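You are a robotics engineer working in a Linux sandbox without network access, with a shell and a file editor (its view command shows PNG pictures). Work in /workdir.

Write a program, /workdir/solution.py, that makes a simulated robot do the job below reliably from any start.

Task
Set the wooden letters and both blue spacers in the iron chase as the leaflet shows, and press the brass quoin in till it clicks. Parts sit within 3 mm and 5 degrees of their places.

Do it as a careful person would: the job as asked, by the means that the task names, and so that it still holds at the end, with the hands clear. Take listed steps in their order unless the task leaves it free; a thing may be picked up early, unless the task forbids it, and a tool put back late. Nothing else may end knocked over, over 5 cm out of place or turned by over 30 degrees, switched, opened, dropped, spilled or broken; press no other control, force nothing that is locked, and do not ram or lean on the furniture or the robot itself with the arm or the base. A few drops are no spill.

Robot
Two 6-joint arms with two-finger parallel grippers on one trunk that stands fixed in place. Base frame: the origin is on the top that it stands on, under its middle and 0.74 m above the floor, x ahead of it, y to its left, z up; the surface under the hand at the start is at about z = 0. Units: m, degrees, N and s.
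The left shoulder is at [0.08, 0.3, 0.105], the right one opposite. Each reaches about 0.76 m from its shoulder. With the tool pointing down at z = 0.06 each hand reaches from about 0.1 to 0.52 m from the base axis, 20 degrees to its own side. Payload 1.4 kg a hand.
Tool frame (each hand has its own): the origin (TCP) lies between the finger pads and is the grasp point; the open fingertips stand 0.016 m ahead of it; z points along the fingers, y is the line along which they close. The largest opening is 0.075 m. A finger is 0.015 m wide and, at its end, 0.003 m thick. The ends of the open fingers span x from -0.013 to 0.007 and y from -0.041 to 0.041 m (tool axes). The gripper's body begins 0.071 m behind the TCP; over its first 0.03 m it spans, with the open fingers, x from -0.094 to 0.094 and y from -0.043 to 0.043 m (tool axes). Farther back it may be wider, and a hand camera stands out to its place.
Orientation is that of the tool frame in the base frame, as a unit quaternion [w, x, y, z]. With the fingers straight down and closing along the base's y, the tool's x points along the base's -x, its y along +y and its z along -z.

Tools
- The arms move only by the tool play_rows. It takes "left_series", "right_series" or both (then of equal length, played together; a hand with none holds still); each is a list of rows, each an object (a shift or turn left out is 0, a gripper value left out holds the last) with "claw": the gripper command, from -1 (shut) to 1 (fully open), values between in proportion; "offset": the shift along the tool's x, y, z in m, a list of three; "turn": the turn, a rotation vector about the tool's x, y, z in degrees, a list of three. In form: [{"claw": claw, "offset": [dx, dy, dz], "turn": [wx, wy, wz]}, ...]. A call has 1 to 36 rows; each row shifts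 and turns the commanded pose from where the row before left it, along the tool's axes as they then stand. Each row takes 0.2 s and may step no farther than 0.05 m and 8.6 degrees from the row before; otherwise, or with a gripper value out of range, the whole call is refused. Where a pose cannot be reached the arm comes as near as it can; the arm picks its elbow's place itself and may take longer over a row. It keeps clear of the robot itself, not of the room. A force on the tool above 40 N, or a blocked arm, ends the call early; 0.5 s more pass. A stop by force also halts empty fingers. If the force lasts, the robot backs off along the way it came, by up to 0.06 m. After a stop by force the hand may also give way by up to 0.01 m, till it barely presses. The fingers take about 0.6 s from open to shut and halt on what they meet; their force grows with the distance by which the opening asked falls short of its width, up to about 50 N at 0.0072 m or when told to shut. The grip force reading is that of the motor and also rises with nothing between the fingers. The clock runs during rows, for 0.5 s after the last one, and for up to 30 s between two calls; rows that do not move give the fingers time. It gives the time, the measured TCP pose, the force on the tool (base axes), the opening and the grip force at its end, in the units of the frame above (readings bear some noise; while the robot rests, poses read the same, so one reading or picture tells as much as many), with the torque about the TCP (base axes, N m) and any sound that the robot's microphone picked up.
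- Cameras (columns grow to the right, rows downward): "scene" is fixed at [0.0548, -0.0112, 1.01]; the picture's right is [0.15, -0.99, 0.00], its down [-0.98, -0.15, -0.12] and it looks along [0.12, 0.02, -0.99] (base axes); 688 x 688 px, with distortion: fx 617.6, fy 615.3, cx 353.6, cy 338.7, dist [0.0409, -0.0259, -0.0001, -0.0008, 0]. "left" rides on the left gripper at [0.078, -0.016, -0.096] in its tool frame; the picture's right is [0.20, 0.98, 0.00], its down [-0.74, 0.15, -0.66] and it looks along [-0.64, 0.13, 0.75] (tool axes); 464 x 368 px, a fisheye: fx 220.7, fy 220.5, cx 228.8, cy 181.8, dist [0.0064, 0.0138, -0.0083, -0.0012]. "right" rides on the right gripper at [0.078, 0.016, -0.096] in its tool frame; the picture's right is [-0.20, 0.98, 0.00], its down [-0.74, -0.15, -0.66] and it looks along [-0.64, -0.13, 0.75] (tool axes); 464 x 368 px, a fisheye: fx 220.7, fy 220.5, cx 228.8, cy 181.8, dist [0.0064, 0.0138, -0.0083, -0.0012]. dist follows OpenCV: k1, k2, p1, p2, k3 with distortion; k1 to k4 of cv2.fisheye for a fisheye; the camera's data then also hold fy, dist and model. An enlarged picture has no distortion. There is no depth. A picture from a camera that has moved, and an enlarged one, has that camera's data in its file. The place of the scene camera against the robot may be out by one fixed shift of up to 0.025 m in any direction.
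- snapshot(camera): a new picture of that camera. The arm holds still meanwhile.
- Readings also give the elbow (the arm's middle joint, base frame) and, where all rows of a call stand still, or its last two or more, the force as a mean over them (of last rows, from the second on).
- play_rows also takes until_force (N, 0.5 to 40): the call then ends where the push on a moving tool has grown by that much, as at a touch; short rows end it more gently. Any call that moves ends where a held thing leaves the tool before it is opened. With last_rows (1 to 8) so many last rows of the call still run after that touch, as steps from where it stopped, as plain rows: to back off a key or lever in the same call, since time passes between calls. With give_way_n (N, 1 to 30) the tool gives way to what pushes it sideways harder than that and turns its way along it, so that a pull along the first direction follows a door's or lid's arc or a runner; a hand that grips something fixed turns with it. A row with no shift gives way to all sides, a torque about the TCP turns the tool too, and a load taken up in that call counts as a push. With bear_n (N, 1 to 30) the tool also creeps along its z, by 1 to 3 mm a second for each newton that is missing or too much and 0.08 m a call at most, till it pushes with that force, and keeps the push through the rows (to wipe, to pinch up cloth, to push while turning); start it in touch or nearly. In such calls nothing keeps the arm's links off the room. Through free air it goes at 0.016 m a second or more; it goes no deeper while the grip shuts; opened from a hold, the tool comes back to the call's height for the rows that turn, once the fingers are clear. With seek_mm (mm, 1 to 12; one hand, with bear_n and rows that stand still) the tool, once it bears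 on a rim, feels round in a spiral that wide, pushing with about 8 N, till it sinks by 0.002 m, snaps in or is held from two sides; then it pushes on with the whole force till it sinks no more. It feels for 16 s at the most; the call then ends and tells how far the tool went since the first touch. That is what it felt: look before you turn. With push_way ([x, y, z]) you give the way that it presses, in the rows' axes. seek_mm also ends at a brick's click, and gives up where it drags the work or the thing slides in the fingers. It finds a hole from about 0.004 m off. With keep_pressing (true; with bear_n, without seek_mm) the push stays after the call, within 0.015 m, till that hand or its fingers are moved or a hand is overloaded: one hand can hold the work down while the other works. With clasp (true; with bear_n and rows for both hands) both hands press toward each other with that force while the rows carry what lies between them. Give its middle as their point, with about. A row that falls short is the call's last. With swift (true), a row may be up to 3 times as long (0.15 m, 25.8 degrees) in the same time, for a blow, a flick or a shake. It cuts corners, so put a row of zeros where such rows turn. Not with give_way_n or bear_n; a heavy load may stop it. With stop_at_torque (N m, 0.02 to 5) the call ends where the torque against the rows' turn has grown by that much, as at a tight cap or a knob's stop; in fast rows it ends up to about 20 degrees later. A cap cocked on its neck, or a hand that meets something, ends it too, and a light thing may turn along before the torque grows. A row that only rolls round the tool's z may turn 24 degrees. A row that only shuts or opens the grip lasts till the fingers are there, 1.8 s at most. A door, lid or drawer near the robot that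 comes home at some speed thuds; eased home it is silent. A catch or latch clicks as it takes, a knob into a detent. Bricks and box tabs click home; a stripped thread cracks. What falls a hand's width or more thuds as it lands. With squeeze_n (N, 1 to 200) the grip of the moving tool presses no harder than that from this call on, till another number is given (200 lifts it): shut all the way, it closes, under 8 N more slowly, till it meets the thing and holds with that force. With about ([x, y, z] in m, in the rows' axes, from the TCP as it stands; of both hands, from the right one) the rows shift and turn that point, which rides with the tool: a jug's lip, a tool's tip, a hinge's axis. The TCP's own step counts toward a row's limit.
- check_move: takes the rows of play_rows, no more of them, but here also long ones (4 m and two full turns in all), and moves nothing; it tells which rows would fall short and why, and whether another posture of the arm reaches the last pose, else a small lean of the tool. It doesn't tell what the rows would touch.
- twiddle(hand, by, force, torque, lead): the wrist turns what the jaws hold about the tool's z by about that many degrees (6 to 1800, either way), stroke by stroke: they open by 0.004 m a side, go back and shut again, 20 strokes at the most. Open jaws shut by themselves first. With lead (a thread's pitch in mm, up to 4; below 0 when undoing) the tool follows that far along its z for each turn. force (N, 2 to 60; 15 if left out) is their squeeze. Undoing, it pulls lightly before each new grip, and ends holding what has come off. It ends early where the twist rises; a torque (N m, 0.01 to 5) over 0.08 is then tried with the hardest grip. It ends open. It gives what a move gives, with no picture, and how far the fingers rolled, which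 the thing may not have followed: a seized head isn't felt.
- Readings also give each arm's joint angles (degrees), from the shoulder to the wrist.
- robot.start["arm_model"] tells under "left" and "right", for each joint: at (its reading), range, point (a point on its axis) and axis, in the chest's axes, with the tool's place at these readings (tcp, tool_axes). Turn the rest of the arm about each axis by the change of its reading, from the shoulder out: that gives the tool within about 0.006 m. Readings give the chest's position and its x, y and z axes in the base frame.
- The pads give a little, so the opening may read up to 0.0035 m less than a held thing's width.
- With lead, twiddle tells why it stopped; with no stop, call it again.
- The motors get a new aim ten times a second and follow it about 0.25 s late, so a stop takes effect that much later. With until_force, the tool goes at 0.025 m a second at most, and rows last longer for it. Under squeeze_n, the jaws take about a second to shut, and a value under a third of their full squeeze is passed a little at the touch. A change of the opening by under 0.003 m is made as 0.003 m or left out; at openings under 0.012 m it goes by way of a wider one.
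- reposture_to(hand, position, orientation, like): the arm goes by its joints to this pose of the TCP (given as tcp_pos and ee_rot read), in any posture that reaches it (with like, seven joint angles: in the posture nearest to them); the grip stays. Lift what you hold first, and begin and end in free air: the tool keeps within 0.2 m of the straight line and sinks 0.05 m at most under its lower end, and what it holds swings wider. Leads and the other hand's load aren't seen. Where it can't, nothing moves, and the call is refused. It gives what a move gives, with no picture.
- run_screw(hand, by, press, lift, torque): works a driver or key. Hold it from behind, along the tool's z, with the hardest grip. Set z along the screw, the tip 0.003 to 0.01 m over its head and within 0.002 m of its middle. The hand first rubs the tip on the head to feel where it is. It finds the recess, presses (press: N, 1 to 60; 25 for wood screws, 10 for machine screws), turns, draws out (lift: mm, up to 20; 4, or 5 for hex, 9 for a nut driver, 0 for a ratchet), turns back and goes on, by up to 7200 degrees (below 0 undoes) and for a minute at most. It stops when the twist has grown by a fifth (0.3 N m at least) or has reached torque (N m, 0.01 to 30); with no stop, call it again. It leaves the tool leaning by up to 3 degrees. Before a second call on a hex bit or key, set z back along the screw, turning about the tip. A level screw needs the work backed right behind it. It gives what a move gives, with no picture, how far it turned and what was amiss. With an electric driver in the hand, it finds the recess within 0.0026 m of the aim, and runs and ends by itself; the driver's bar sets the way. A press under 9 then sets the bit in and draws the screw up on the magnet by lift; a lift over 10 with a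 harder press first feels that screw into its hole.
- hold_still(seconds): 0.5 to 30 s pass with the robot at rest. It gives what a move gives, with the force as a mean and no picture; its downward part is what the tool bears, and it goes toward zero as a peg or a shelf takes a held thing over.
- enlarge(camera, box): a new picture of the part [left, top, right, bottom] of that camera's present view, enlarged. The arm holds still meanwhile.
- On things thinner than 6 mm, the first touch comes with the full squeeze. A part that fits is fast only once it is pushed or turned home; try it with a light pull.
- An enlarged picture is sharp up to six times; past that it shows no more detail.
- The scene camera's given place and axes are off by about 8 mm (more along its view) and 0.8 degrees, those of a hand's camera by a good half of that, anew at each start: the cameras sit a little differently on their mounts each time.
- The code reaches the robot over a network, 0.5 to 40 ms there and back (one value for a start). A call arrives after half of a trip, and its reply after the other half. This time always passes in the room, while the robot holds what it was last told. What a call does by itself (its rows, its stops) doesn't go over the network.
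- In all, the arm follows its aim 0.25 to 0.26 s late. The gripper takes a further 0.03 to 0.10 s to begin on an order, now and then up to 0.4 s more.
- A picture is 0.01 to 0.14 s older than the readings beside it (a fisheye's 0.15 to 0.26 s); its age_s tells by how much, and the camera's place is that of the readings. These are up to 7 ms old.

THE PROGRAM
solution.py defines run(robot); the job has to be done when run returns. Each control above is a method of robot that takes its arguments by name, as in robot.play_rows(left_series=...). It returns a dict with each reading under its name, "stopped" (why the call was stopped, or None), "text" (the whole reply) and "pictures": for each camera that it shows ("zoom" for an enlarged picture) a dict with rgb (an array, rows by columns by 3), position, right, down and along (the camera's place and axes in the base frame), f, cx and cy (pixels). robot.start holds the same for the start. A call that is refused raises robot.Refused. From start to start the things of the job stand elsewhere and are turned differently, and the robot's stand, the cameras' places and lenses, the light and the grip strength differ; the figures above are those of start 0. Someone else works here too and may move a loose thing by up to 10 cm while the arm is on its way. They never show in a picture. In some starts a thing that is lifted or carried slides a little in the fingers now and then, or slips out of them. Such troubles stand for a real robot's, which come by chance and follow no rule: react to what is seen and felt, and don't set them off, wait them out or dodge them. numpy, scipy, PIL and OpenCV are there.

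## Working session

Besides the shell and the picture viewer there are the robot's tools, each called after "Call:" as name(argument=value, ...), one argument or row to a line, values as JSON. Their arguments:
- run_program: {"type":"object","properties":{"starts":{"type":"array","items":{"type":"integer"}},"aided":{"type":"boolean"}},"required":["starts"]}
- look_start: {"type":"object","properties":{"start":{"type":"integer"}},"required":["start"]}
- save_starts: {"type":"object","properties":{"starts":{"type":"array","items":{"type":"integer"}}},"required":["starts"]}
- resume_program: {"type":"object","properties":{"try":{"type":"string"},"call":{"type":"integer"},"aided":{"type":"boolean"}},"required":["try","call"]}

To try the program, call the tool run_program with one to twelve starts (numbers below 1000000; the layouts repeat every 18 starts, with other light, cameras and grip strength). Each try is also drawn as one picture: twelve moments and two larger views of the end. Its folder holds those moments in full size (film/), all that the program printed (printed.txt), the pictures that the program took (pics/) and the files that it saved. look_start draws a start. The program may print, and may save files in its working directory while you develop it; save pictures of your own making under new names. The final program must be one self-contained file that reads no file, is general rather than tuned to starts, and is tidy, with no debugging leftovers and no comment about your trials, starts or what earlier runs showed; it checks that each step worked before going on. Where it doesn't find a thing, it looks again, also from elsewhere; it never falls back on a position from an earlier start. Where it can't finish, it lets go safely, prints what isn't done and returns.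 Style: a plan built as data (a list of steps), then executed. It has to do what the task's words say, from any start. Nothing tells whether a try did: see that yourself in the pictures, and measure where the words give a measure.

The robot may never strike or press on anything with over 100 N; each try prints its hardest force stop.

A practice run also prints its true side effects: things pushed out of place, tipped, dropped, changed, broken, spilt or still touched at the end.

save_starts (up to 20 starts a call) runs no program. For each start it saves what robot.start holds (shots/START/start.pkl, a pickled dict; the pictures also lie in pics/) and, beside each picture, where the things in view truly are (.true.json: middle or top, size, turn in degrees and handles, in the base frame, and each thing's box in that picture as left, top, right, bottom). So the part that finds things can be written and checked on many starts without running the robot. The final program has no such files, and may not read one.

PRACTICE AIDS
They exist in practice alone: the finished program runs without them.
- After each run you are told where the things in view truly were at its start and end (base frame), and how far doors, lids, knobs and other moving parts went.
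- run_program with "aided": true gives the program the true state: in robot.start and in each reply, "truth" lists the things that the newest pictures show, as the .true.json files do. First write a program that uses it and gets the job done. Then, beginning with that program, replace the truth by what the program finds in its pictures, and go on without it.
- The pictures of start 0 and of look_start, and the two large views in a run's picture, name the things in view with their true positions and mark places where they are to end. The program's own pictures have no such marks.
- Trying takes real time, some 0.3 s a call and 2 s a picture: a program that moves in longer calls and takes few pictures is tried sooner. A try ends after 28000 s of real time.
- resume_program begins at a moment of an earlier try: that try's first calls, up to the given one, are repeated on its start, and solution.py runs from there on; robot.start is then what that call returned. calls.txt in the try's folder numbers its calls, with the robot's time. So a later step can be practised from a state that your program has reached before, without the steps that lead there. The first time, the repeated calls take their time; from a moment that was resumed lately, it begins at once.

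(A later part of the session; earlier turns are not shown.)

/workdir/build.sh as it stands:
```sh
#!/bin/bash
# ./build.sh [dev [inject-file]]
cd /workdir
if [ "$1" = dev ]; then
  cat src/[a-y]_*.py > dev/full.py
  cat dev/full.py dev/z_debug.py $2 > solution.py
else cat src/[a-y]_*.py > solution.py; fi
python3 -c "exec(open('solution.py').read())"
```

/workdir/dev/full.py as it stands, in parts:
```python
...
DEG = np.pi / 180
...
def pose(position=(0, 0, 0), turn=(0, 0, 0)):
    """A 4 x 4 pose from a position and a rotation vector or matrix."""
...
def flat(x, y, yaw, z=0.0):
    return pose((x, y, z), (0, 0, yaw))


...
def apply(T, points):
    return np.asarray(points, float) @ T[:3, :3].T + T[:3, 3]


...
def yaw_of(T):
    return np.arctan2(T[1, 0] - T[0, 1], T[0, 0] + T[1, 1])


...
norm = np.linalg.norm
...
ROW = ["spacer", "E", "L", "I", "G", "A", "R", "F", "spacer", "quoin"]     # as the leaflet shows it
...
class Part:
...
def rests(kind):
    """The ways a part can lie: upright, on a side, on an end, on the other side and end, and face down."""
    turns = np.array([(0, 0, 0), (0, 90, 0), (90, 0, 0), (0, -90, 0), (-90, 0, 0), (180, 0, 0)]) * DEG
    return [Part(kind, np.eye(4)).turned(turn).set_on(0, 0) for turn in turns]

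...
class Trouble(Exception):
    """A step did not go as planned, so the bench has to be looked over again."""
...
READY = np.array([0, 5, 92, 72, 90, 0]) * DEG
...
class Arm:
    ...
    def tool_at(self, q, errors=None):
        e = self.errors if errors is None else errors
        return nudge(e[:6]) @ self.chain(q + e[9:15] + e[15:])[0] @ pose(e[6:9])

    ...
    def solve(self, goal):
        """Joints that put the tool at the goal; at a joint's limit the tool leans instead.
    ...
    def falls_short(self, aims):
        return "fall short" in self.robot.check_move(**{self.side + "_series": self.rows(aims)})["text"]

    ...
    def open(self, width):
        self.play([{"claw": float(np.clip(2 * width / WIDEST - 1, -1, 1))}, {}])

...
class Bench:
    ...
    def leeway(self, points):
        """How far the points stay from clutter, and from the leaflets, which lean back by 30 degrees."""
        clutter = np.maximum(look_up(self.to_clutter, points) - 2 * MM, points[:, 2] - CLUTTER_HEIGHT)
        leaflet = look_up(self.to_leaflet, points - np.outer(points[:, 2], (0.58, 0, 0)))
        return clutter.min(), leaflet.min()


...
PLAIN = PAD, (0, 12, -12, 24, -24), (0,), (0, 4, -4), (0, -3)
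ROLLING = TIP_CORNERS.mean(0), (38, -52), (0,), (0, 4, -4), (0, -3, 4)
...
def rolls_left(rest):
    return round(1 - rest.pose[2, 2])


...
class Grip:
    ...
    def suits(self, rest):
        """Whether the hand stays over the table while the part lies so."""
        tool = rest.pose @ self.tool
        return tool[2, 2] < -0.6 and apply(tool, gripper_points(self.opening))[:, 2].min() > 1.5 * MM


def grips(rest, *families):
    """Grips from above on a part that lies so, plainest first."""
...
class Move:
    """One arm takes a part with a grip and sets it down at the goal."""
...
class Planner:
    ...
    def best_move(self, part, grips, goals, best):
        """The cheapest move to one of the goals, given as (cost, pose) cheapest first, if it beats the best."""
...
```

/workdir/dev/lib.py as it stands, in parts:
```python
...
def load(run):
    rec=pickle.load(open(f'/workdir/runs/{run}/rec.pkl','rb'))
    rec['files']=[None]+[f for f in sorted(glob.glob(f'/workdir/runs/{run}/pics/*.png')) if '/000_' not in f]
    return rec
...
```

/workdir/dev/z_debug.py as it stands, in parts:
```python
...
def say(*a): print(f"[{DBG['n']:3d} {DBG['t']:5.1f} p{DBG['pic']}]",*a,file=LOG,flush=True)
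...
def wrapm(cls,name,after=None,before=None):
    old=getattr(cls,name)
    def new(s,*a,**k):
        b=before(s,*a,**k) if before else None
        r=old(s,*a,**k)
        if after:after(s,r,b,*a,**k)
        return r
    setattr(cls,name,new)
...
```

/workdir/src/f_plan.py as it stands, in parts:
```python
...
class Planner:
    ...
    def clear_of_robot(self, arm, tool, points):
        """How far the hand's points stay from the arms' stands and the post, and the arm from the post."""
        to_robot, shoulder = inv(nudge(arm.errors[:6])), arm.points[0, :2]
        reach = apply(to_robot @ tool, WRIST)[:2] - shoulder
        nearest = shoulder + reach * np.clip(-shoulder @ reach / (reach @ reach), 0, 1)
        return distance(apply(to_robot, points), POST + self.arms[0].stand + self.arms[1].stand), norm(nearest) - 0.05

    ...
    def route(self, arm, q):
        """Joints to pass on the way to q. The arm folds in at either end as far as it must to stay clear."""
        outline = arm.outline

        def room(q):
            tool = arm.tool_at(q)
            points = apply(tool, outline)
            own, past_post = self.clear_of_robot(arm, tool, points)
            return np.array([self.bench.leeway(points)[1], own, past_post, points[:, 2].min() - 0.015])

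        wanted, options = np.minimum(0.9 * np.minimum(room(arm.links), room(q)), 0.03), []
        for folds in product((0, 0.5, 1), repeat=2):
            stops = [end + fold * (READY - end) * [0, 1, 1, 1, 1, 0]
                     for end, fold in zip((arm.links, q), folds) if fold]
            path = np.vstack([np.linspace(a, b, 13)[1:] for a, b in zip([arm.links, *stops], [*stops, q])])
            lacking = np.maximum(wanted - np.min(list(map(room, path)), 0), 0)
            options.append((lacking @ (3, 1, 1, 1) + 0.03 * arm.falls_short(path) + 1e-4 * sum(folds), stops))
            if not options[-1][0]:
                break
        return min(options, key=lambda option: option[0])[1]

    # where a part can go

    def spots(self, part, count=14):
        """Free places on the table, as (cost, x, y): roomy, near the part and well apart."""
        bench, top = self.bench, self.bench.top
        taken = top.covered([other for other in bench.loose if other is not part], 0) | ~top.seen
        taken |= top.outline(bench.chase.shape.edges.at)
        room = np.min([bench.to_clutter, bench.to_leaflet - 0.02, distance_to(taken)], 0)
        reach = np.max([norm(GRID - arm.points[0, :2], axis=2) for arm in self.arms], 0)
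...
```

```bash
cd /workdir && cat src/d_arm.py
```

```text
# ------------------------------------------------------------------ the arms

class Trouble(Exception):
    """A step did not go as planned, so the bench has to be looked over again."""


JOINTS = [0, 1, 3, 4, 5, 6]                                         # the third reading is no joint
FRICTION = np.array([0.42, 1.12, 0.92, 0.55, 0.6, 0.62]) * DEG      # a motor trails its aim by this
BACKLASH = np.array([0.23, 0.08, 0.02, 0.06, 0.08, 0.07]) * DEG     # and its link trails it by this
PASSING = np.array([0.15, 0.1, 0.1, 0.25, 0.2, 0.15]) * DEG         # errors that change with posture
SCATTER = np.array([0.1, 0.2, 0.25, 0.2, 0.12, 0.12]) * DEG         # how far off a joint comes to rest
WEIGHTS = np.array([1, 1, 1, 0.04, 0.04, 0.04])                     # weighs turns against shifts
READY = np.array([0, 5, 92, 72, 90, 0]) * DEG
PARKED = READY - [70 * DEG, 0, 0, 0, 0, 0]
LEANT_AWAY = np.array([-135, 30, 65, 74, 90, 0]) * DEG
UPPER_ARM = 0.26
WIDEST = 0.075
POST = [column(0, 0, 0.02, 1), column(0, 0, 0.052, 0.075)]          # the scene camera stands on it
STAND = [column(0, 0, 0.035, 1), column(0, 0, 0.066, 0.14), *box((-0.056, -0.12, 0), (0.056, 0.12, 0.04)).solids]


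class Arm:
    """One arm. Its errors against the map are learnt from what its camera sees:
    the base's shift and turn, the tool's shift, and lasting and passing joint offsets."""

    def __init__(self, robot, side):
        start = robot.start
        model = start["arm_model"][side]
        chest = pose(start["chest position"], np.transpose(start["chest axes"]))
        self.robot, self.side = robot, side
        self.zero = np.radians(model["at"])[JOINTS]
        self.range = np.radians(model["range"])[JOINTS].T
        self.points = apply(chest, model["point"])[JOINTS]
        self.axes = np.array(model["axis"])[JOINTS] @ chest[:3, :3].T
        self.axes /= norm(self.axes, axis=1, keepdims=True)
        self.home = chest @ pose(model["tcp"], Rotation.from_matrix(np.transpose(model["tool_axes"])).as_matrix())
        self.stand = [solid_moved(solid, flat(*self.points[0, :2], 0)) for solid in STAND]
        self.way_out = [PARKED, LEANT_AWAY] if self.hides_bench(start["pictures"]["scene"]["position"]) else [PARKED]
        self.forget()
        self.trail = np.array([FRICTION, FRICTION])     # going backwards and forwards
        self.links = self.zero
        self.note(start)
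        self.mount = inv(self.read) @ View(start["pictures"][side]).given
        self.calibrated = False
        self.aim = None         # the joints last commanded; None where the robot has set its own aim
        self.held = None        # the part in the fingers, with its pose in the tool frame

    def hides_bench(self, eye):
        """Whether the elbow of the upright arm stands between the eye and the work."""
        elbow = self.points[1] + UPPER_ARM * UP
        x, y, _ = eye + (elbow - eye) * eye[2] / (eye[2] - elbow[2])
        return x > 0.15 and abs(y) < 0.46

    def forget(self):
        self.errors = np.zeros(21)
        self.cov = spread([12 * MM] * 2, 3 * MM, [0.7 * DEG] * 3, [1.2 * MM] * 3,
                          [0.4 * DEG] * 3, [2.1 * DEG] * 3, PASSING)
        self.trust = 0          # rises with each look that fits the map, and falls with each that does not

    def note(self, reply):
        """Takes in the readings of a reply."""
        w, x, y, z = reply[self.side + "_ee_rot"]
        self.read = pose(reply[self.side + "_tcp_pos"], Rotation.from_quat([x, y, z, w]).as_matrix())
        self.opening = reply[self.side + "_width"]
        self.motors = np.radians(reply[self.side + "_joint angles"])[JOINTS]
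        links = np.clip(self.links, self.motors - BACKLASH, self.motors + BACKLASH)
        kept = 0.92 * np.exp(-norm(links - self.links))
        fading = np.r_[np.ones(15), np.full(6, kept)]
        self.links, self.errors = links, self.errors * fading
        self.cov = self.cov * np.outer(fading, fading) + spread(np.zeros(15), PASSING) * (1 - kept ** 2)
        return reply

    def chain(self, q):
        """The tool's pose as the robot reckons it, and its change with each joint."""
        T, lines = np.eye(4), []
        for point, axis, angle in zip(self.points, self.axes, q - self.zero):
            lines.append((T[:3, :3] @ point + T[:3, 3], T[:3, :3] @ axis))
            R = cv2.Rodrigues(axis * angle)[0]
            T = T @ pose(point - R @ point, R)
        T = T @ self.home
        points, axes = np.transpose(lines, (1, 0, 2))
        return T, np.vstack([np.cross(axes, T[:3, 3] - points).T, axes.T])

    def tool_at(self, q, errors=None):
        e = self.errors if errors is None else errors
        return nudge(e[:6]) @ self.chain(q + e[9:15] + e[15:])[0] @ pose(e[6:9])

    @property
    def tool(self):
        return self.tool_at(self.links)

    @property
    def camera(self):
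        return self.tool @ self.mount

    @property
    def parked(self):
        return np.abs(self.links - self.way_out[-1]).max() < 5 * DEG

    @property
    def limits(self):
        """Both the aim and the true angle of a joint have to stay in its range."""
        (low, high), offsets = self.range, self.errors[9:15]
        return (low + np.maximum(FRICTION + 0.6 * DEG, 1.8 * DEG - offsets),
                high - np.maximum(FRICTION + 0.6 * DEG, 1.8 * DEG + offsets))

    @property
    def outline(self):
        """Points on the hand and on what it holds, in the tool frame."""
        return np.vstack([gripper_points(self.opening)] + ([self.held.corners] if self.held else []))

    def solve(self, goal):
        """Joints that put the tool at the goal; at a joint's limit the tool leans instead.
        Also tells whether the goal is met."""
        e, (low, high) = self.errors, self.limits
        goal = inv(nudge(e[:6])) @ goal @ pose(-e[6:9])
        q, offsets = READY.copy(), e[9:15] + e[15:]
        reach = goal[:3, 3] - self.points[0]
        q[0] = np.sign(self.axes[0, 2]) * np.arctan2(reach[1], reach[0])
        T, J = self.chain(q)
        q[5] = gap(T, goal)[3:] @ J[3:, 5]
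        for _ in range(25):
            q = np.clip(q, low, high)
            T, J = self.chain(q + offsets)
            miss, free = gap(T, goal) * WEIGHTS, np.ones(6, bool)
            for _ in range(2):
                A = J * WEIGHTS[:, None] * free
                step = np.linalg.solve(A.T @ A + 1e-6 * np.eye(6), A.T @ miss)
                free &= np.where(step > 0, q < high, q > low)
            if np.abs(step).max() < 1e-4:
                break
            q = q + step * min(1, 0.5 / np.abs(step).max())
        return np.clip(q, low, high), norm(miss) < 0.2 * MM

    def take_aim(self):
        """Lifts the hand into free air and sets the robot's aim to where it stands, so that it is known again.
        The robot refuses that where the arm is close to its body, so there the arm backs away first."""
        for _ in range(5):
            if self.read[2, 3] < 0.07:
                with suppress(Trouble):
                    self.play([{"offset": (self.read[2, :3] * 0.01).tolist()}] * 4 + [{}] * 2)
            T, self.aim = self.chain(self.motors)[0], self.motors
            x, y, z, w = Rotation.from_matrix(T[:3, :3]).as_quat().tolist()
            with suppress(self.robot.Refused):
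                return self.note(self.robot.reposture_to(
                    hand=self.side, position=T[:3, 3].tolist(), orientation=[w, x, y, z],
                    like=np.degrees(np.insert(self.aim, 2, 0)).tolist()))
            with suppress(Trouble):
                self.glide(self.links + 0.15 * (READY - self.links), touching=True)
            self.aim = None
        raise Trouble(f"the {self.side} arm is stuck")

    def play(self, rows):
        """Plays rows. The aim is unknown afterwards unless they all ran as given."""
        aim, self.aim = self.aim, None
        for first in range(0, len(rows), 36):
            reply = self.note(self.robot.play_rows(**{self.side + "_series": rows[first:first + 36]}))
            if reply["stopped"] or "out of reach" in reply["text"]:
                raise Trouble(f"the {self.side} arm stopped: {reply['stopped'] or 'out of reach'}")
        self.aim = aim
        return reply

    def rows(self, aims):
        """One row for each of these aims of the joints."""
        path = [self.chain(q)[0] for q in [self.aim, *aims]]
        steps = [inv(a) @ b for a, b in zip(path, path[1:])]
        return [{"offset": T[:3, 3].tolist(), "turn": np.degrees(rotvec(T)).tolist()} for T in steps]

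    def falls_short(self, aims):
        return "fall short" in self.robot.check_move(**{self.side + "_series": self.rows(aims)})["text"]

    def follow(self, aims):
        """Goes through the aims, and waits for the arm."""
        rows, self.aim = self.rows(aims), aims[-1]
        return self.play(rows + [{}] * 3)

    def push(self, shift):
        """Moves the aim on, to press harder on what the hand touches."""
        way = np.linalg.solve(self.chain(self.aim)[1], np.r_[shift, 0, 0, 0])
        return self.follow([self.aim + way / 2, self.aim + way])

    def glide(self, q, pace=0.04, touching=False):
        """Moves straight in joint space. Friction and backlash are taken up first, and joints
        that stay are eased. In free air, each move shows anew how far the motors trail."""
        if self.aim is None:
            self.take_aim()
        way, before = q - self.links, self.motors
        sign = np.sign(way).astype(int)
        which = (sign > 0).astype(int), np.arange(6)
        load = np.r_[1, max(norm(self.chain(q)[0][:2, 3] - self.points[0, :2]) / 0.28, 0.8), 1, 1, 1, 1]
        first = np.where(sign, self.links + sign * (self.trail[which] * load + BACKLASH), before)
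        easing = np.linspace(self.aim, first, 2 + int(np.abs(first - self.aim).sum() / (8 * DEG)))[1:]
        tenths = [self.chain(first + way * t)[0] for t in np.linspace(0, 1, 11)]
        steps = np.array([gap(a, b) for a, b in zip(tenths, tenths[1:])])
        count = 10 * max(norm(steps[:, :3], axis=1).max() / pace, norm(steps[:, 3:], axis=1).max() / (8 * DEG))
        speed = np.ones(1) if count < 0.4 else np.r_[1 / 3, 2 / 3, np.ones(max(int(count) - 1, 0)), 2 / 3, 1 / 3]
        reply = self.follow([*easing, *first + np.outer(np.cumsum(speed) / speed.sum(), way)])
        if not touching:
            seen = np.clip(sign * (self.aim - self.motors) / load, 0.2 * FRICTION, 2 * FRICTION) - self.trail[which]
            slid = sign * (self.motors - before) > 0.15 * DEG
            self.trail[which] += np.where(slid, 0.5 * seen, np.maximum(seen, 0))
        return reply

    def go(self, goal, pace=0.04, touching=False):
        """A joint that starts to move scatters, so one with little to do rests if others can make up for it."""
        way = self.solve(goal)[0] - self.links
        J = self.chain(self.links + way)[1] * WEIGHTS[:, None]
        options = []
        for moving in product((False, True), repeat=6):
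            if (moving | (np.abs(way) < 1.5 * DEG)).all():
                rest = J @ (way * np.logical_not(moving))
                more = np.linalg.lstsq(J * moving, rest)[0]
                error = norm(np.r_[rest - J @ more, norm(J, axis=0) * SCATTER * moving])
                options.append((error, (way + more) * moving))
        way = min(options, key=lambda option: option[0])[1]
        return self.glide(self.links + way, pace, touching)

    def open(self, width):
        self.play([{"claw": float(np.clip(2 * width / WIDEST - 1, -1, 1))}, {}])

    def calibrate(self):
        """Finds how the camera sits on the hand from the outline of the fingers."""
        view = View(self.robot.enlarge(camera=self.side, box=[132, 90, 332, 290])["pictures"]["zoom"])
        given, fingers = self.mount, Shape(gripper_shape(self.opening).edges, HOUSING.solids)

        def sights_at(x):
            seen = Shot(view, given @ nudge(x)).shows(fingers)
            return [Sight(view, fingers.edges[seen], lambda x: inv(given @ nudge(x)))]

        result = fit(sights_at, spread([5 * MM] * 3, [0.6 * DEG] * 3))
        if result.match > 0.7:
            self.mount, self.calibrated = given @ nudge(result.x), True

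    def shot(self, view, camera):
        """A picture from the hand, in which the fingers and what they hold hide things."""
        own = gripper_shape(self.opening) + (self.held.shape if self.held else NOTHING)
        return Shot(view, camera, [solid_moved(solid, camera @ inv(self.mount), 1.5 * MM) for solid in own.solids])

    def look(self, things):
        """Takes a picture, and learns from the known things in it where the hand truly is."""
        view, camera = View(self.robot.snapshot(camera=self.side)["pictures"][self.side]), self.camera
        near = sum((t.shape for t in things if norm(t.pose[:3, 3] - camera[:3, 3]) < 0.4), NOTHING)
        moves = [inv(camera) @ self.tool_at(self.links, self.errors + d) @ self.mount for d in np.eye(21) * 1e-4]
        H = np.transpose([np.r_[T[:3, 3], rotvec(T)] for T in moves]) / 1e-4
        prior = H @ self.cov @ H.T

        def sights_at(x):
            seen = self.shot(view, camera @ nudge(x)).shows(near)
            return [Sight(view, near.edges[seen], lambda x: inv(camera @ nudge(x)))]

        result = fit(sights_at, prior)
        if result.match > 0.4:
            gain = self.cov @ H.T @ np.linalg.inv(prior)
            self.errors = self.errors + gain @ result.x
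            self.cov = self.cov - gain @ (prior - result.cov) @ gain.T
        if len(sights_at(result.x)[0].edges) > 100:
            self.trust = min(self.trust + 1, 4) if result.match > 0.5 else max(self.trust - 1, 0)
        return self.shot(view, self.camera)
```

View /workdir/runs/045_start117/film.png

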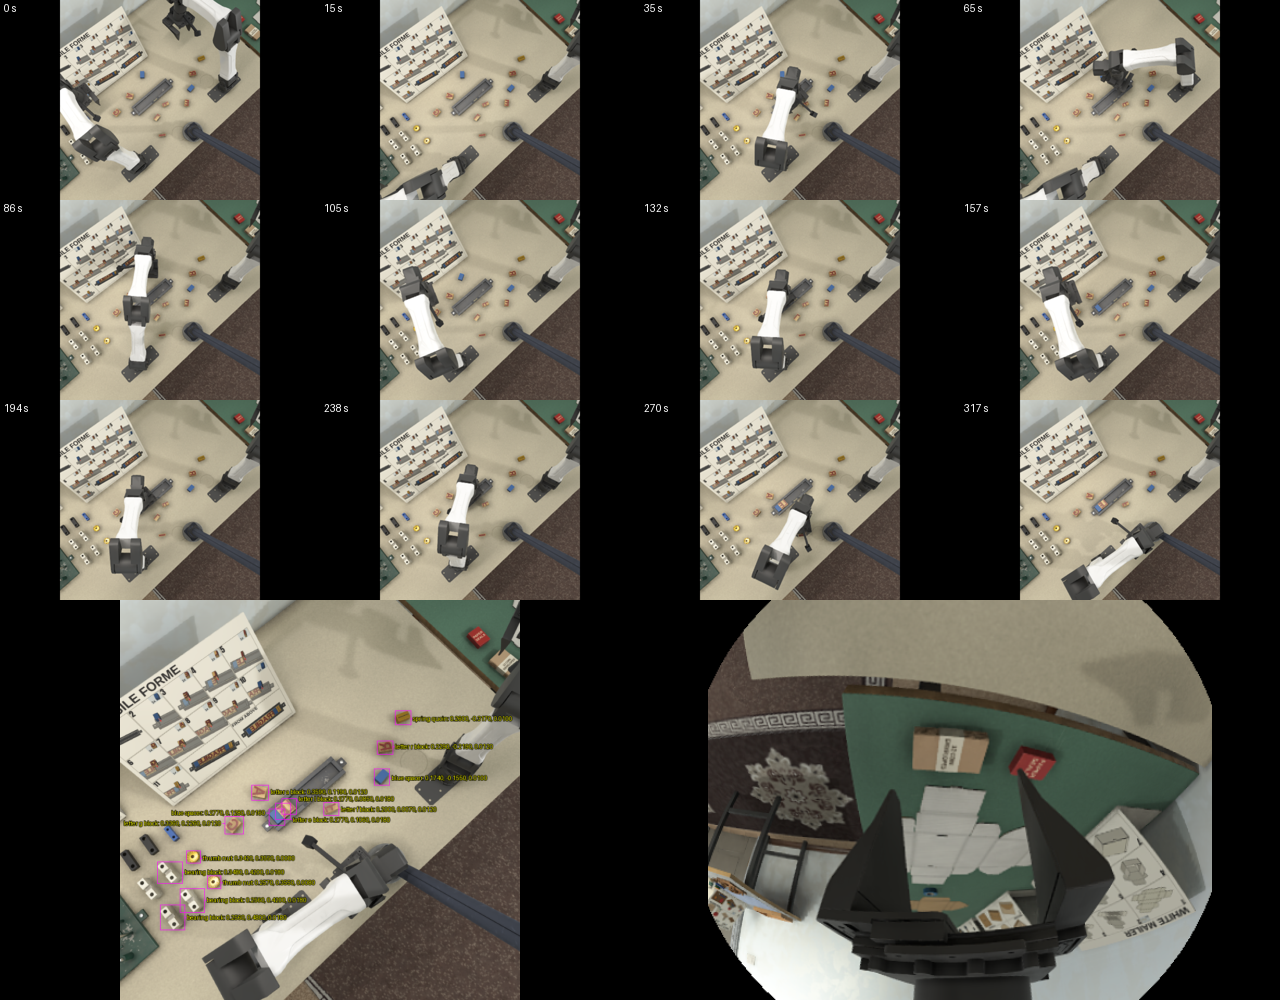

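```bash
cd /workdir && grep -n "INJECT" runs/045_start117/dbg.txt; awk 'NR>=175' runs/045_start117/dbg.txt | grep -v "locate" | cut -c1-260 | head -60; python3 - <<'EOF'
import pickle,numpy as np
np.set_printoptions(precision=1,suppress=True,linewidth=200)
r=pickle.load(open('runs/045_start117/rec.pkl','rb'))
for n,name,c in r['calls']:
    if n>215: print(n,name,np.array(c['left_tcp_pos'])*1000,np.array(c['left_joint angles']),c['left_contact_force'])
EOF
```

```text
43:[ 82  98.4 p44] INJECT drop spacer [411.69  -1.77  88.71]
194:[212 280.1 p91] INJECT drop I [ 97.3  104.76  86.45]
[198 255.6 p87] SURVEY loose [('F', 0.88), ('R', 1.0), ('quoin', 1.0), ('G', 0.88), ('A', 0.95), ('I', 0.71), ('spacer', 0.82)] odd []
[198 255.6 p87]   row [('spacer', 0.63, 0.2, 0.0), ('E', 0.77, 0.1, 0.0), ('L', 0.85, 0.2, 0.0)]
[198 255.6 p87] PLAN 3 I direct left cost 3.57 1.99 w 36 from [103.58 125.07   0.  ] 147 to [290.55  63.29   6.  ] 90 up [0. 0. 1.] [0. 0. 1.] t 3.5
[199 260.4 p87]   open 42.0 41.9 0.1
[202 267.9 p87]   go l [105.77 123.62  73.  ] miss [ 1.66 -0.65  0.27  0.24 -0.04  0.35] F [2.4, -2.2, 0.3]
[203 267.9 p88]   see I [-0.12 -0.06  0.    0.    0.   -0.1 ]
[204 270.4 p88]   go l [105.64 123.55  44.13] miss [-0.17  0.83 -0.14  0.19 -0.34  0.3 ] F [0.5, 0.9, 1.3]
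[205 270.4 p89]   see I [-0.01  0.06  0.    0.    0.    0.39]
[206 272.6 p89]   go l [105.64 123.63  28.13] miss [-0.92  2.06  0.99  0.01 -0.3   0.07] F [-1.0, 0.1, 1.3]
[207 272.6 p90]   see I [-0.03 -0.03  0.    0.    0.   -0.12]
[208 273.9 p90]   open 0 35.0 53.2
[209 276.2 p90]   go l [104.81 125.68  73.91] miss [-1.04  1.91 -1.06  0.13  0.22 -0.6 ] F [-0.9, -1.1, -1.6]
[210 276.2 p91]   held I 1.0 slid [0. 0. 0. 0. 0. 0.] in chase [ -99.84 -187.05   44.03] [ 0.12  0.29 56.12] TRUE err [-0.4   0.38 -0.57] yaw 0.3 tilt 0
[211 278.9 p91]   go l [ 97.3  104.76  86.45] miss [ 0.03  1.45 -0.6  -0.22 -0.06 -0.43] F [-1.9, 1.9, -0.5]
[212 280.1 p91]   open 50.0 49.8 0.0
[212 280.1 p91] INJECT drop I [ 97.3  104.76  86.45]
[212 280.1 p91] TROUBLE dropped
[213 281.2 p91]   open 0 0.0 28.2
[221 289.7 p95] SURVEY loose [('F', 0.88), ('R', 1.0), ('quoin', 1.0), ('G', 0.88), ('A', 0.95), ('spacer', 0.82)] odd [[('I', 0.34), ('I', 0.55), ('I', 0.39)]]
[221 289.7 p95]   row [('spacer', 0.62, 0.2, 0.0), ('E', 0.78, 0.1, 0.0), ('L', 0.86, 0.2, 0.0)]
[221 289.7 p95]   UNSEEN [('letter i block', [0.03, 0.093, 0.006], 56.0, 90)]
[222 291.8 p95]   open 75.0 74.89999999999999 0.0
[225 295.9 p95] CHECK left hand would fall short: ro (row 12: the arm would meet the robot's body; short by 0.022 m and 9.0
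[226 295.9 p95] CHECK left hand would fall short: ro (row 12: the arm would meet the robot's body; short by 0.03 m and 11.0
[228 295.9 p95] CHECK left hand would fall short: ro (row 24: the arm would meet the robot's body; short by 0.02 m and 9.0 
[229 295.9 p95] CHECK left hand would fall short: ro (row 24: the arm would meet the robot's body; short by 0.029 m and 11.
[230 295.9 p95] CHECK left hand would fall short: ro (row 24: the arm would meet the robot's body; short by 0.021 m and 12.
[231 295.9 p95] CHECK left hand would fall short: ro (row 24: the arm would meet the robot's body; short by 0.02 m and 9.0 
[232 295.9 p95] CHECK left hand would fall short: ro (row 24: the arm would meet the robot's body; short by 0.03 m and 11.0
[233 302.6 p95]   go l [83.15 85.8  85.  ] miss [-1.94 -1.36  1.43 -0.28  0.7   0.09] F [0.1, -2.0, 1.5]
[235 303.6 p96]   open 75.0 74.89999999999999 0.1
[236 303.6 p96] CHECK left hand would fall short: ro (row 3: the arm would meet the robot's body; short by 0.003 m and 5.0 
[237 303.6 p96] CHECK left hand would fall short: ro (row 2: the arm would meet the robot's body; short by 0.002 m and 6.0 
[238 303.6 p96] CHECK left hand would fall short: ro (row 2: the arm would meet the robot's body; short by 0.009 m and 9.0 
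[239 303.6 p96] CHECK left hand would fall short: ro (row 3: the arm would meet the robot's body; short by 0.004 m and 0.0 
[240 303.6 p96] CHECK left hand would fall short: ro (row 3: the arm would meet the robot's body; short by 0.004 m and 0.0 
[241 303.6 p96] CHECK left hand would fall short: ro (row 3: the arm would meet the robot's body; short by 0.004 m and 0.0 
[242 303.6 p96] CHECK left hand would fall short: ro (row 2: the arm would meet the robot's body; short by 0.01 m and 1.0 d
[243 303.6 p96] CHECK left hand would fall short: ro (row 2: the arm would meet the robot's body; short by 0.01 m and 1.0 d
[244 303.6 p96] CHECK left hand would fall short: ro (row 2: the arm would meet the robot's body; short by 0.01 m and 1.0 d
[245 305.6 p96] NOTE play_rows None ["left hand out of reach, approached as far as the arm can: row 4 (row 4: the arm would meet the robot's body; short by 0.003 m and 4.0 degrees)"]
[245 305.6 p96] TROUBLE the left arm stopped: out of reach
[247 306.4 p96] CHECK left hand would fall short: ro (row 1: the arm would meet the robot's body; short by 0.021 m and 12.0
[248 306.4 p96] CHECK left hand would fall short: ro (row 1: the arm would meet the robot's body; short by 0.021 m and 12.0
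[249 306.4 p96] CHECK left hand would fall short: ro (row 1: the arm would meet the robot's body; short by 0.021 m and 12.0
[250 306.4 p96] CHECK left hand would fall short: ro (row 2: the arm would meet the robot's body; short by 0.008 m and 0.0 
[251 306.4 p96] CHECK left hand would fall short: ro (row 2: the arm would meet the robot's body; short by 0.008 m and 0.0 
[252 306.4 p96] CHECK left hand would fall short: ro (row 2: the arm would meet the robot's body; short by 0.008 m and 0.0 
[253 306.4 p96] CHECK left hand would fall short: ro (row 1: the arm would meet the robot's body; short by 0.008 m and 1.0 
[254 306.4 p96] CHECK left hand would fall short: ro (row 1: the arm would meet the robot's body; short by 0.008 m and 1.0 
[255 306.4 p96] CHECK left hand would fall short: ro (row 1: the arm would meet the robot's body; short by 0.008 m and 1.0 
[256 308.2 p96] NOTE play_rows None ["left hand out of reach, approached as far as the arm can: row 2 (row 2: the arm would meet the robot's body; short by 0.006 m and 3.0 degrees)"]
[256 308.2 p96] TROUBLE the left arm stopped: out of reach
[258 308.9 p96] CHECK left hand would fall short: ro (row 1: the arm would meet the robot's body; short by 0.022 m and 12.0
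[259 308.9 p96] CHECK left hand would fall short: ro (row 1: the arm would meet the robot's body; short by 0.022 m and 12.0
[260 308.9 p96] CHECK left hand would fall short: ro (row 1: the arm would meet the robot's body; short by 0.022 m and 12.0
[261 308.9 p96] CHECK left hand would fall short: ro (row 1: the arm would meet the robot's body; short by 0.003 m and 0.0 
[262 308.9 p96] CHECK left hand would fall short: ro (row 1: the arm would meet the robot's body; short by 0.003 m and 0.0 
[263 308.9 p96] CHECK left hand would fall short: ro (row 1: the arm would meet the robot's body; short by 0.003 m and 0.0 
[264 308.9 p96] CHECK left hand would fall short: ro (row 1: the arm would meet the robot's body; short by 0.01 m and 1.0 d
216 play_rows [337.1 199.8 156.4] [19.8  4.8  0.  91.5 72.7 89.8 -0.3] [-0.7, 0.0, -1.7]
217 play_rows [158.9 582.9 148.1] [-70.4   6.5   0.   91.6  71.9  90.7   0.3] [0.4, 0.5, 1.6]
222 play_rows [158.7 582.9 148. ] [-70.4   6.5   0.   91.6  71.8  90.7   0.3] [1.4, 0.4, 0.0]
223 play_rows [332.5 196.1 150.2] [20.5  5.1  0.  92.7 72.5 89.4  0.2] [1.6, -0.4, 0.6]
233 play_rows [60.9 79.2 89.3] [100.5 -14.    0.  124.8  66.5  89.  -88.8] [0.1, -2.0, 1.5]
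235 play_rows [60.9 79.2 89.3] [100.5 -14.    0.  124.9  66.5  89.  -88.8] [1.0, -2.3, 1.9]
245 play_rows [62.6 86.1 86.9] [100.1 -13.4   0.  124.9  66.2  89.  -78.8] [-0.2, -0.3, 0.2]
246 reposture_to [62.4 86.7 86.9] [100.2 -13.4   0.  124.9  66.2  89.  -78.1] [0.0, -0.4, -0.3]
256 play_rows [62.5 87.4 84.5] [100.2 -12.7   0.  124.8  66.3  89.  -77.7] [0.3, 0.5, -0.2]
257 reposture_to [62.2 87.3 84.5] [100.2 -12.7   0.  124.9  66.2  88.9 -77.8] [-0.2, 0.5, -0.7]
267 play_rows [62.7 87.5 84.5] [100.1 -12.7   0.  124.8  66.3  89.  -77.8] [0.2, 1.6, -1.4]
268 reposture_to [62.3 87.3 84.5] [100.2 -12.7   0.  124.8  66.2  88.9 -77.8] [-0.1, -0.5, 0.4]
278 play_rows [62.7 87.5 84.2] [100.1 -12.6   0.  124.8  66.3  89.  -77.8] [0.0, 2.3, 0.0]
279 reposture_to [62.3 87.3 84.3] [100.2 -12.6   0.  124.8  66.3  88.9 -77.8] [0.5, 0.2, -0.3]
289 play_rows [62.5 87.1 83.9] [100.1 -12.5   0.  124.8  66.3  89.  -77.8] [-0.7, 3.0, -0.1]
290 reposture_to [62.2 87.  83.9] [100.2 -12.5   0.  124.8  66.2  88.9 -77.8] [-0.2, 0.1, 0.1]
300 play_rows [62.5 87.2 83.5] [100.1 -12.4   0.  124.8  66.3  89.  -77.8] [-0.4, 1.5, -0.2]
```

```bash
cd /workdir && python3 - <<'EOF'
p='src/f_plan.py';s=open(p).read()
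old=s[s.index('        """Joints to pass on the way to q.'):s.index('    # where a part can go')]
new='''        """Joints to pass on the way to q. To stay clear, the arm may fold in at either end, or back off the post."""
        outline = arm.outline

        def room(q):
            tool = arm.tool_at(q)
            points = apply(tool, outline)
            own, past_post = self.clear_of_robot(arm, tool, points)
            return np.array([self.bench.leeway(points)[1], own, past_post, points[:, 2].min() - 0.015])

        def detours(end):
            tool, fold = arm.tool_at(end), (READY - end) * [0, 1, 1, 1, 1, 0]
            off_post = pose(0.05 * tool[:3, 3] * (1, 1, 0) / norm(tool[:2, 3])) @ tool
            return enumerate([[], [end + fold / 2], [end + fold], [arm.solve(off_post)[0]]])

        wanted, options = np.minimum(0.9 * np.minimum(room(arm.links), room(q)), 0.03), []
        for (i, first), (j, last) in product(detours(arm.links), detours(q)):
            stops = first + last
            legs = [np.linspace(a, b, 13)[1:] for a, b in zip([arm.links, *stops], [*stops, q])]
            lacking = np.maximum(wanted - np.min(list(map(room, np.vstack(legs))), 0), 0)
            blocked = arm.falls_short(np.vstack(legs)) and 1 + arm.falls_short(legs[0])
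            options.append((lacking @ (3, 1, 1, 1) + 0.03 * blocked + 5e-5 * (i + j), stops))
            if not options[-1][0]:
                break
        return min(options, key=lambda option: option[0])[1]

'''
s=s.replace(old,new);open(p,'w').write(s)
EOF
cat dev/lib.py; cat dev/inj_cramp.py; ./build.sh dev dev/inj_drop.py; grep -c "via" runs/045_start11*/dbg.txt; grep -c CHECK runs/045_start11*/dbg.txt
```

```text
import glob,pickle,time,sys
for f in sorted(glob.glob('/workdir/src/[a-y]_*.py')): exec(compile(open(f).read(),f,'exec'))
Part.middle=property(lambda s:s.corners.mean(0))
np.set_printoptions(precision=2,suppress=True,linewidth=170)
def draw(view,edges,T,match=None,scale=2,im=None):
    if im is None: im=cv2.resize(view.rgb,None,fx=scale,fy=scale,interpolation=cv2.INTER_CUBIC)
    if len(edges)==0: return im
    uv=(view.project(apply(T,edges.at))+0.5)*scale-0.5
    for i,p in enumerate(uv):
        col=(0,255,255) if match is None else (0,255,0) if match[i]>0.5 else (255,0,255)
        if np.abs(p).max()<1e4: cv2.circle(im,(int(p[0]*8),int(p[1]*8)),8,col,-1,cv2.LINE_AA,3)
    return im
def sheet(ims,cols,name='pics/a.png',size=None):
    if size: ims=[cv2.resize(i,size,interpolation=cv2.INTER_AREA) for i in ims]
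    ims=list(ims)+[ims[0]*0]*(-len(ims)%cols)
    cv2.imwrite(name,np.vstack([np.hstack(ims[i:i+cols]) for i in range(0,len(ims),cols)])[...,::-1])
def kind_of(name): return 'spacer' if 'spacer' in name else 'quoin' if 'quoin' in name else name[7].upper() if 'letter' in name else None
def rpose(r,h):
    q=r[h+'_ee_rot']; return pose(r[h+'_tcp_pos'],Rotation.from_quat([*q[1:],q[0]]).as_matrix())
def plot(x,y,title='',xr=None,yr=None,c=None,size=(250,200),hl=()):
    im=np.full((size[1],size[0],3),255,np.uint8);x=np.asarray(x);y=np.asarray(y)
    xr=xr or (x.min(),x.max());yr=yr or (y.min(),y.max())
    P=lambda a,b:(int((a-xr[0])/(xr[1]-xr[0]+1e-9)*(size[0]-1)),int((yr[1]-b)/(yr[1]-yr[0]+1e-9)*(size[1]-1)))
    cv2.line(im,P(0,yr[0]),P(0,yr[1]),(180,)*3);cv2.line(im,P(xr[0],0),P(xr[1],0),(180,)*3)
    for h in hl:cv2.line(im,P(xr[0],h),P(xr[1],h),(255,170,170))
    for i,(a,b) in enumerate(zip(x,y)):
        t=0 if c is None else (c[i]-min(c))/(np.ptp(c)+1e-9);cv2.circle(im,P(a,b),2,(int(255*t),60,int(255*(1-t))),-1)
    cv2.putText(im,title,(3,12),0,0.4,(0,0,0));cv2.rectangle(im,(0,0),size,(0,0,0));return im
def load(run):
    rec=pickle.load(open(f'/workdir/runs/{run}/rec.pkl','rb'))
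    rec['files']=[None]+[f for f in sorted(glob.glob(f'/workdir/runs/{run}/pics/*.png')) if '/000_' not in f]
    return rec
def view_of(rec,e): return View(dict(e['meta'],rgb=cv2.imread(rec['files'][e['pic']])[...,::-1]))
def overlay(rec,pic,scale=3,crop=True):
    e=[l for l in rec['looks'] if l['pic']==pic][0];v=view_of(rec,e);cam=e['tool']@e['mount']
    sh=sum((Part(*t).shape for t in e['things']),NOTHING)+gripper_shape(e['opening']).moved(e['tool'])
    if e['held']:sh+=Part(e['held'][0],e['tool']@e['held'][1]).shape
    im=draw(v,sh.edges[Shot(v,cam).shows(sh)],inv(cam),scale=scale)
    im=im[70*scale:250*scale,130*scale:330*scale].copy() if crop else im
    cv2.putText(im,str(pic),(5,20),0,0.7,(255,255,0),2);return im
class Fake:
    Refused=Exception
    def __init__(s,n): s.start=pickle.load(open(f'/workdir/shots/{n%18}/start.pkl','rb'))
def state(run,n):
    """planner as it stood at call n"""
    rec=load(run);job=Compositor(Fake(int(run.split('start')[1])));b=job.bench
    ov=[z for z in rec['zooms'] if z.get('overview')]
    def setup(z,things):
        b.chase=Part(*things[0]);ps=[Part(*t) for t in things[1:]];b.row=[];b.loose=ps;b.extend_row()
        b.top=TopView(Shot(view_of(rec,z),z['camera']));b.map_clutter()
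    setup(ov[1],rec['looks'][0]['things'])
    nxt=[l for l in rec['looks'] if l['n']>n][0]
    setup([z for z in ov if z['n']<=n][-1],nxt['things'])
    for arm in job.arms:
        l=[l for l in rec['looks'] if l['side']==arm.side and l['n']<=n][-1];arm.errors=l['errors0'];arm.mount=l['mount']
    return job
def wrap(a): return (a+np.pi)%(2*np.pi)-np.pi
_nm=Planner.next_move;INJ=dict(done=set())
def _next_move(s):
    b=s.bench;i=len(b.row)
    if i>=4:INJ['job'].locked=True;raise Trouble('enough')
    if i in INJ['done']:return _nm(s)
    INJ['done'].add(i);g=np.random.default_rng(int(abs(b.chase.pose[:2,3].sum())*1e6)+i)
    part=[p for p in b.loose if p.kind==ROW[i]][0];rest=rests(part.kind)[0];plain=grips(rest,PLAIN);cr=grips(rest,CRAMPED)
    for _ in range(400):
        side=g.choice([-1,1]);xy=np.array([g.uniform(0.04,0.165),side*g.uniform(0.15,0.34)])
        T=flat(*xy+DBG['shift'][:2],g.uniform(0,6.28));p=Part(part.kind,T);t=p.corners-DBG['shift']
        if ((np.abs(t[:,0]-0.06)<0.05)&(np.abs(np.abs(t[:,1])-0.3)<0.115)).any() or any(norm(o.centre-p.centre)<0.07 for o in b.loose if o is not part):continue
        if any(s.strain(a,T@k.tool,k.opening,part)<np.inf for k in plain for a in s.arms):continue
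        m=s.best_move(part,cr,[(0,T)],Move(np.inf))
        if m.arm:
            say('INJECT cramp',part.kind,xy*1000,round(yaw_of(T)/DEG),m.arm.side,round(m.cost,1),round(m.grip.cost,1),round((m.grip.span-m.grip.width)*1000));return m
    return _nm(s)
Planner.next_move=_next_move
wrapm(Compositor,'calibrate',before=lambda s:INJ.update(job=s))
runs/045_start114/dbg.txt:2
runs/045_start115/dbg.txt:11
runs/045_start116/dbg.txt:5
runs/045_start117/dbg.txt:0
runs/045_start118/dbg.txt:3
runs/045_start119/dbg.txt:3
runs/045_start114/dbg.txt:0
runs/045_start115/dbg.txt:0
runs/045_start116/dbg.txt:15
runs/045_start117/dbg.txt:61
runs/045_start118/dbg.txt:0
runs/045_start119/dbg.txt:0
```

Call:
run_program(
  starts=[117],
  aided=true,
)

```text
start 117: the program ran to its end; ended at 1303 s after 935 calls; force stops 0; side effects: none; picture: runs/046_start117/film.png
truly, at the start (base frame, m): blue spacer middle [0.407, -0.009, 0.01], turned -130.0 degrees; letter e block middle [0.129, -0.082, 0.012], turned -138.0 degrees; letter l block middle [0.177, 0.086, 0.012], turned 10.0 degrees; letter i block middle [0.091, 0.127, 0.012], turned 146.0 degrees; letter g block middle [0.336, 0.226, 0.012], turned -170.0 degrees; letter a block middle [0.359, 0.119, 0.012], turned 126.0 degrees; letter r block middle [0.229, -0.219, 0.012], turned 150.0 degrees; letter f block middle [0.2, 0.007, 0.012], turned -19.0 degrees; blue spacer middle [0.174, -0.155, 0.01], turned -173.0 degrees; spring quoin middle [0.26, -0.317, 0.01], turned -19.0 degrees; paper fence middle [0.427, 0.36, 0.008], turned -90.0 degrees; thumb nut middle [0.342, 0.355, 0.008], turned -90.0 degrees; bearing block middle [0.348, 0.42, 0.018], turned -88.0 degrees; bearing cap middle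 [0.442, 0.42, 0.008], turned -93.0 degrees; thumb nut middle [0.257, 0.355, 0.008], turned -90.0 degrees; bearing block middle [0.256, 0.42, 0.018], turned -92.0 degrees
truly, at the end (base frame, m): blue spacer middle [0.277, -0.046, 0.016], turned -90.0 degrees; letter e block middle [0.277, 0.106, 0.018], turned -90.0 degrees; letter l block middle [0.277, 0.086, 0.018], turned -90.0 degrees; letter i block middle [0.277, 0.07, 0.018], turned 90.0 degrees; letter g block middle [0.277, 0.05, 0.018], turned -90.0 degrees; letter a block middle [0.277, 0.022, 0.018], turned -90.0 degrees; letter r block middle [0.277, -0.005, 0.018], turned -90.0 degrees; letter f block middle [0.277, -0.026, 0.018], turned -90.0 degrees; blue spacer middle [0.277, 0.128, 0.016], turned 90.0 degrees; spring quoin middle [0.277, -0.069, 0.016], turned -90.0 degrees; bearing block middle [0.256, 0.48, 0.018], turned -92.0 degrees; bearing block middle [0.256, 0.42, 0.018], turned -92.0 degrees; bearing block middle [0.348, 0.48, 0.018], turned -88.0 degrees; bearing block middle [0.348, 0.42, 0.018], turned -88.0 degrees; thumb nut middle [0.257, 0.355, 0.008], turned -90.0 degrees; thumb nut middle [0.342, 0.355, 0.008], turned -90.0 degrees
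set the spacer in place 1: dropped
set the spacer in place 1: the spacer is not where it was
set the L in place 3: dropped
set the L in place 3: dropped
set the G in place 5: dropped
Done.
```

```bash
cd /workdir && cat > dev/inj_post.py <<'EOF'
_nm=Planner.next_move;INJ=dict(done=set())
def _next_move(s):
    b=s.bench;i=len(b.row)
    if i>=4:INJ['job'].locked=True;raise Trouble('enough')
    if i in INJ['done']:return _nm(s)
    INJ['done'].add(i);g=np.random.default_rng(int(abs(b.chase.pose[:2,3].sum())*1e6)+i)
    part=[p for p in b.loose if p.kind==ROW[i]][0];rest=rests(part.kind)[0];rolling=[k for k in grips(rest,ROLLING) if k.suits(rest)]
    for _ in range(400):
        a=g.choice([-1,1])*g.uniform(20,95)*DEG;xy=g.uniform(0.08,0.12)*np.array([np.cos(a),np.sin(a)])
        after=rest if i%2==0 else [r for r in rests(part.kind) if rolls_left(r)==1][g.integers(4)]
        opts=grips(rest,PLAIN) if after is rest else [k for k in rolling if k.suits(after)]
        T=flat(*xy+DBG['shift'][:2],g.uniform(0,6.28))@after.pose;p=Part(part.kind,T)
        if any(norm(o.centre-p.centre)<0.06 for o in b.loose if o is not part):continue
        m=s.best_move(part,opts,[(0,T)],Move(40))
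        if m.arm:
            say('INJECT post',part.kind,xy*1000,round(yaw_of(T)/DEG),m.arm.side,round(m.cost,1),round(m.grip.cost,1));return m
    return _nm(s)
Planner.next_move=_next_move
wrapm(Compositor,'calibrate',before=lambda s:INJ.update(job=s))
EOF
./build.sh dev dev/inj_post.py
```

```text
(no output)
```

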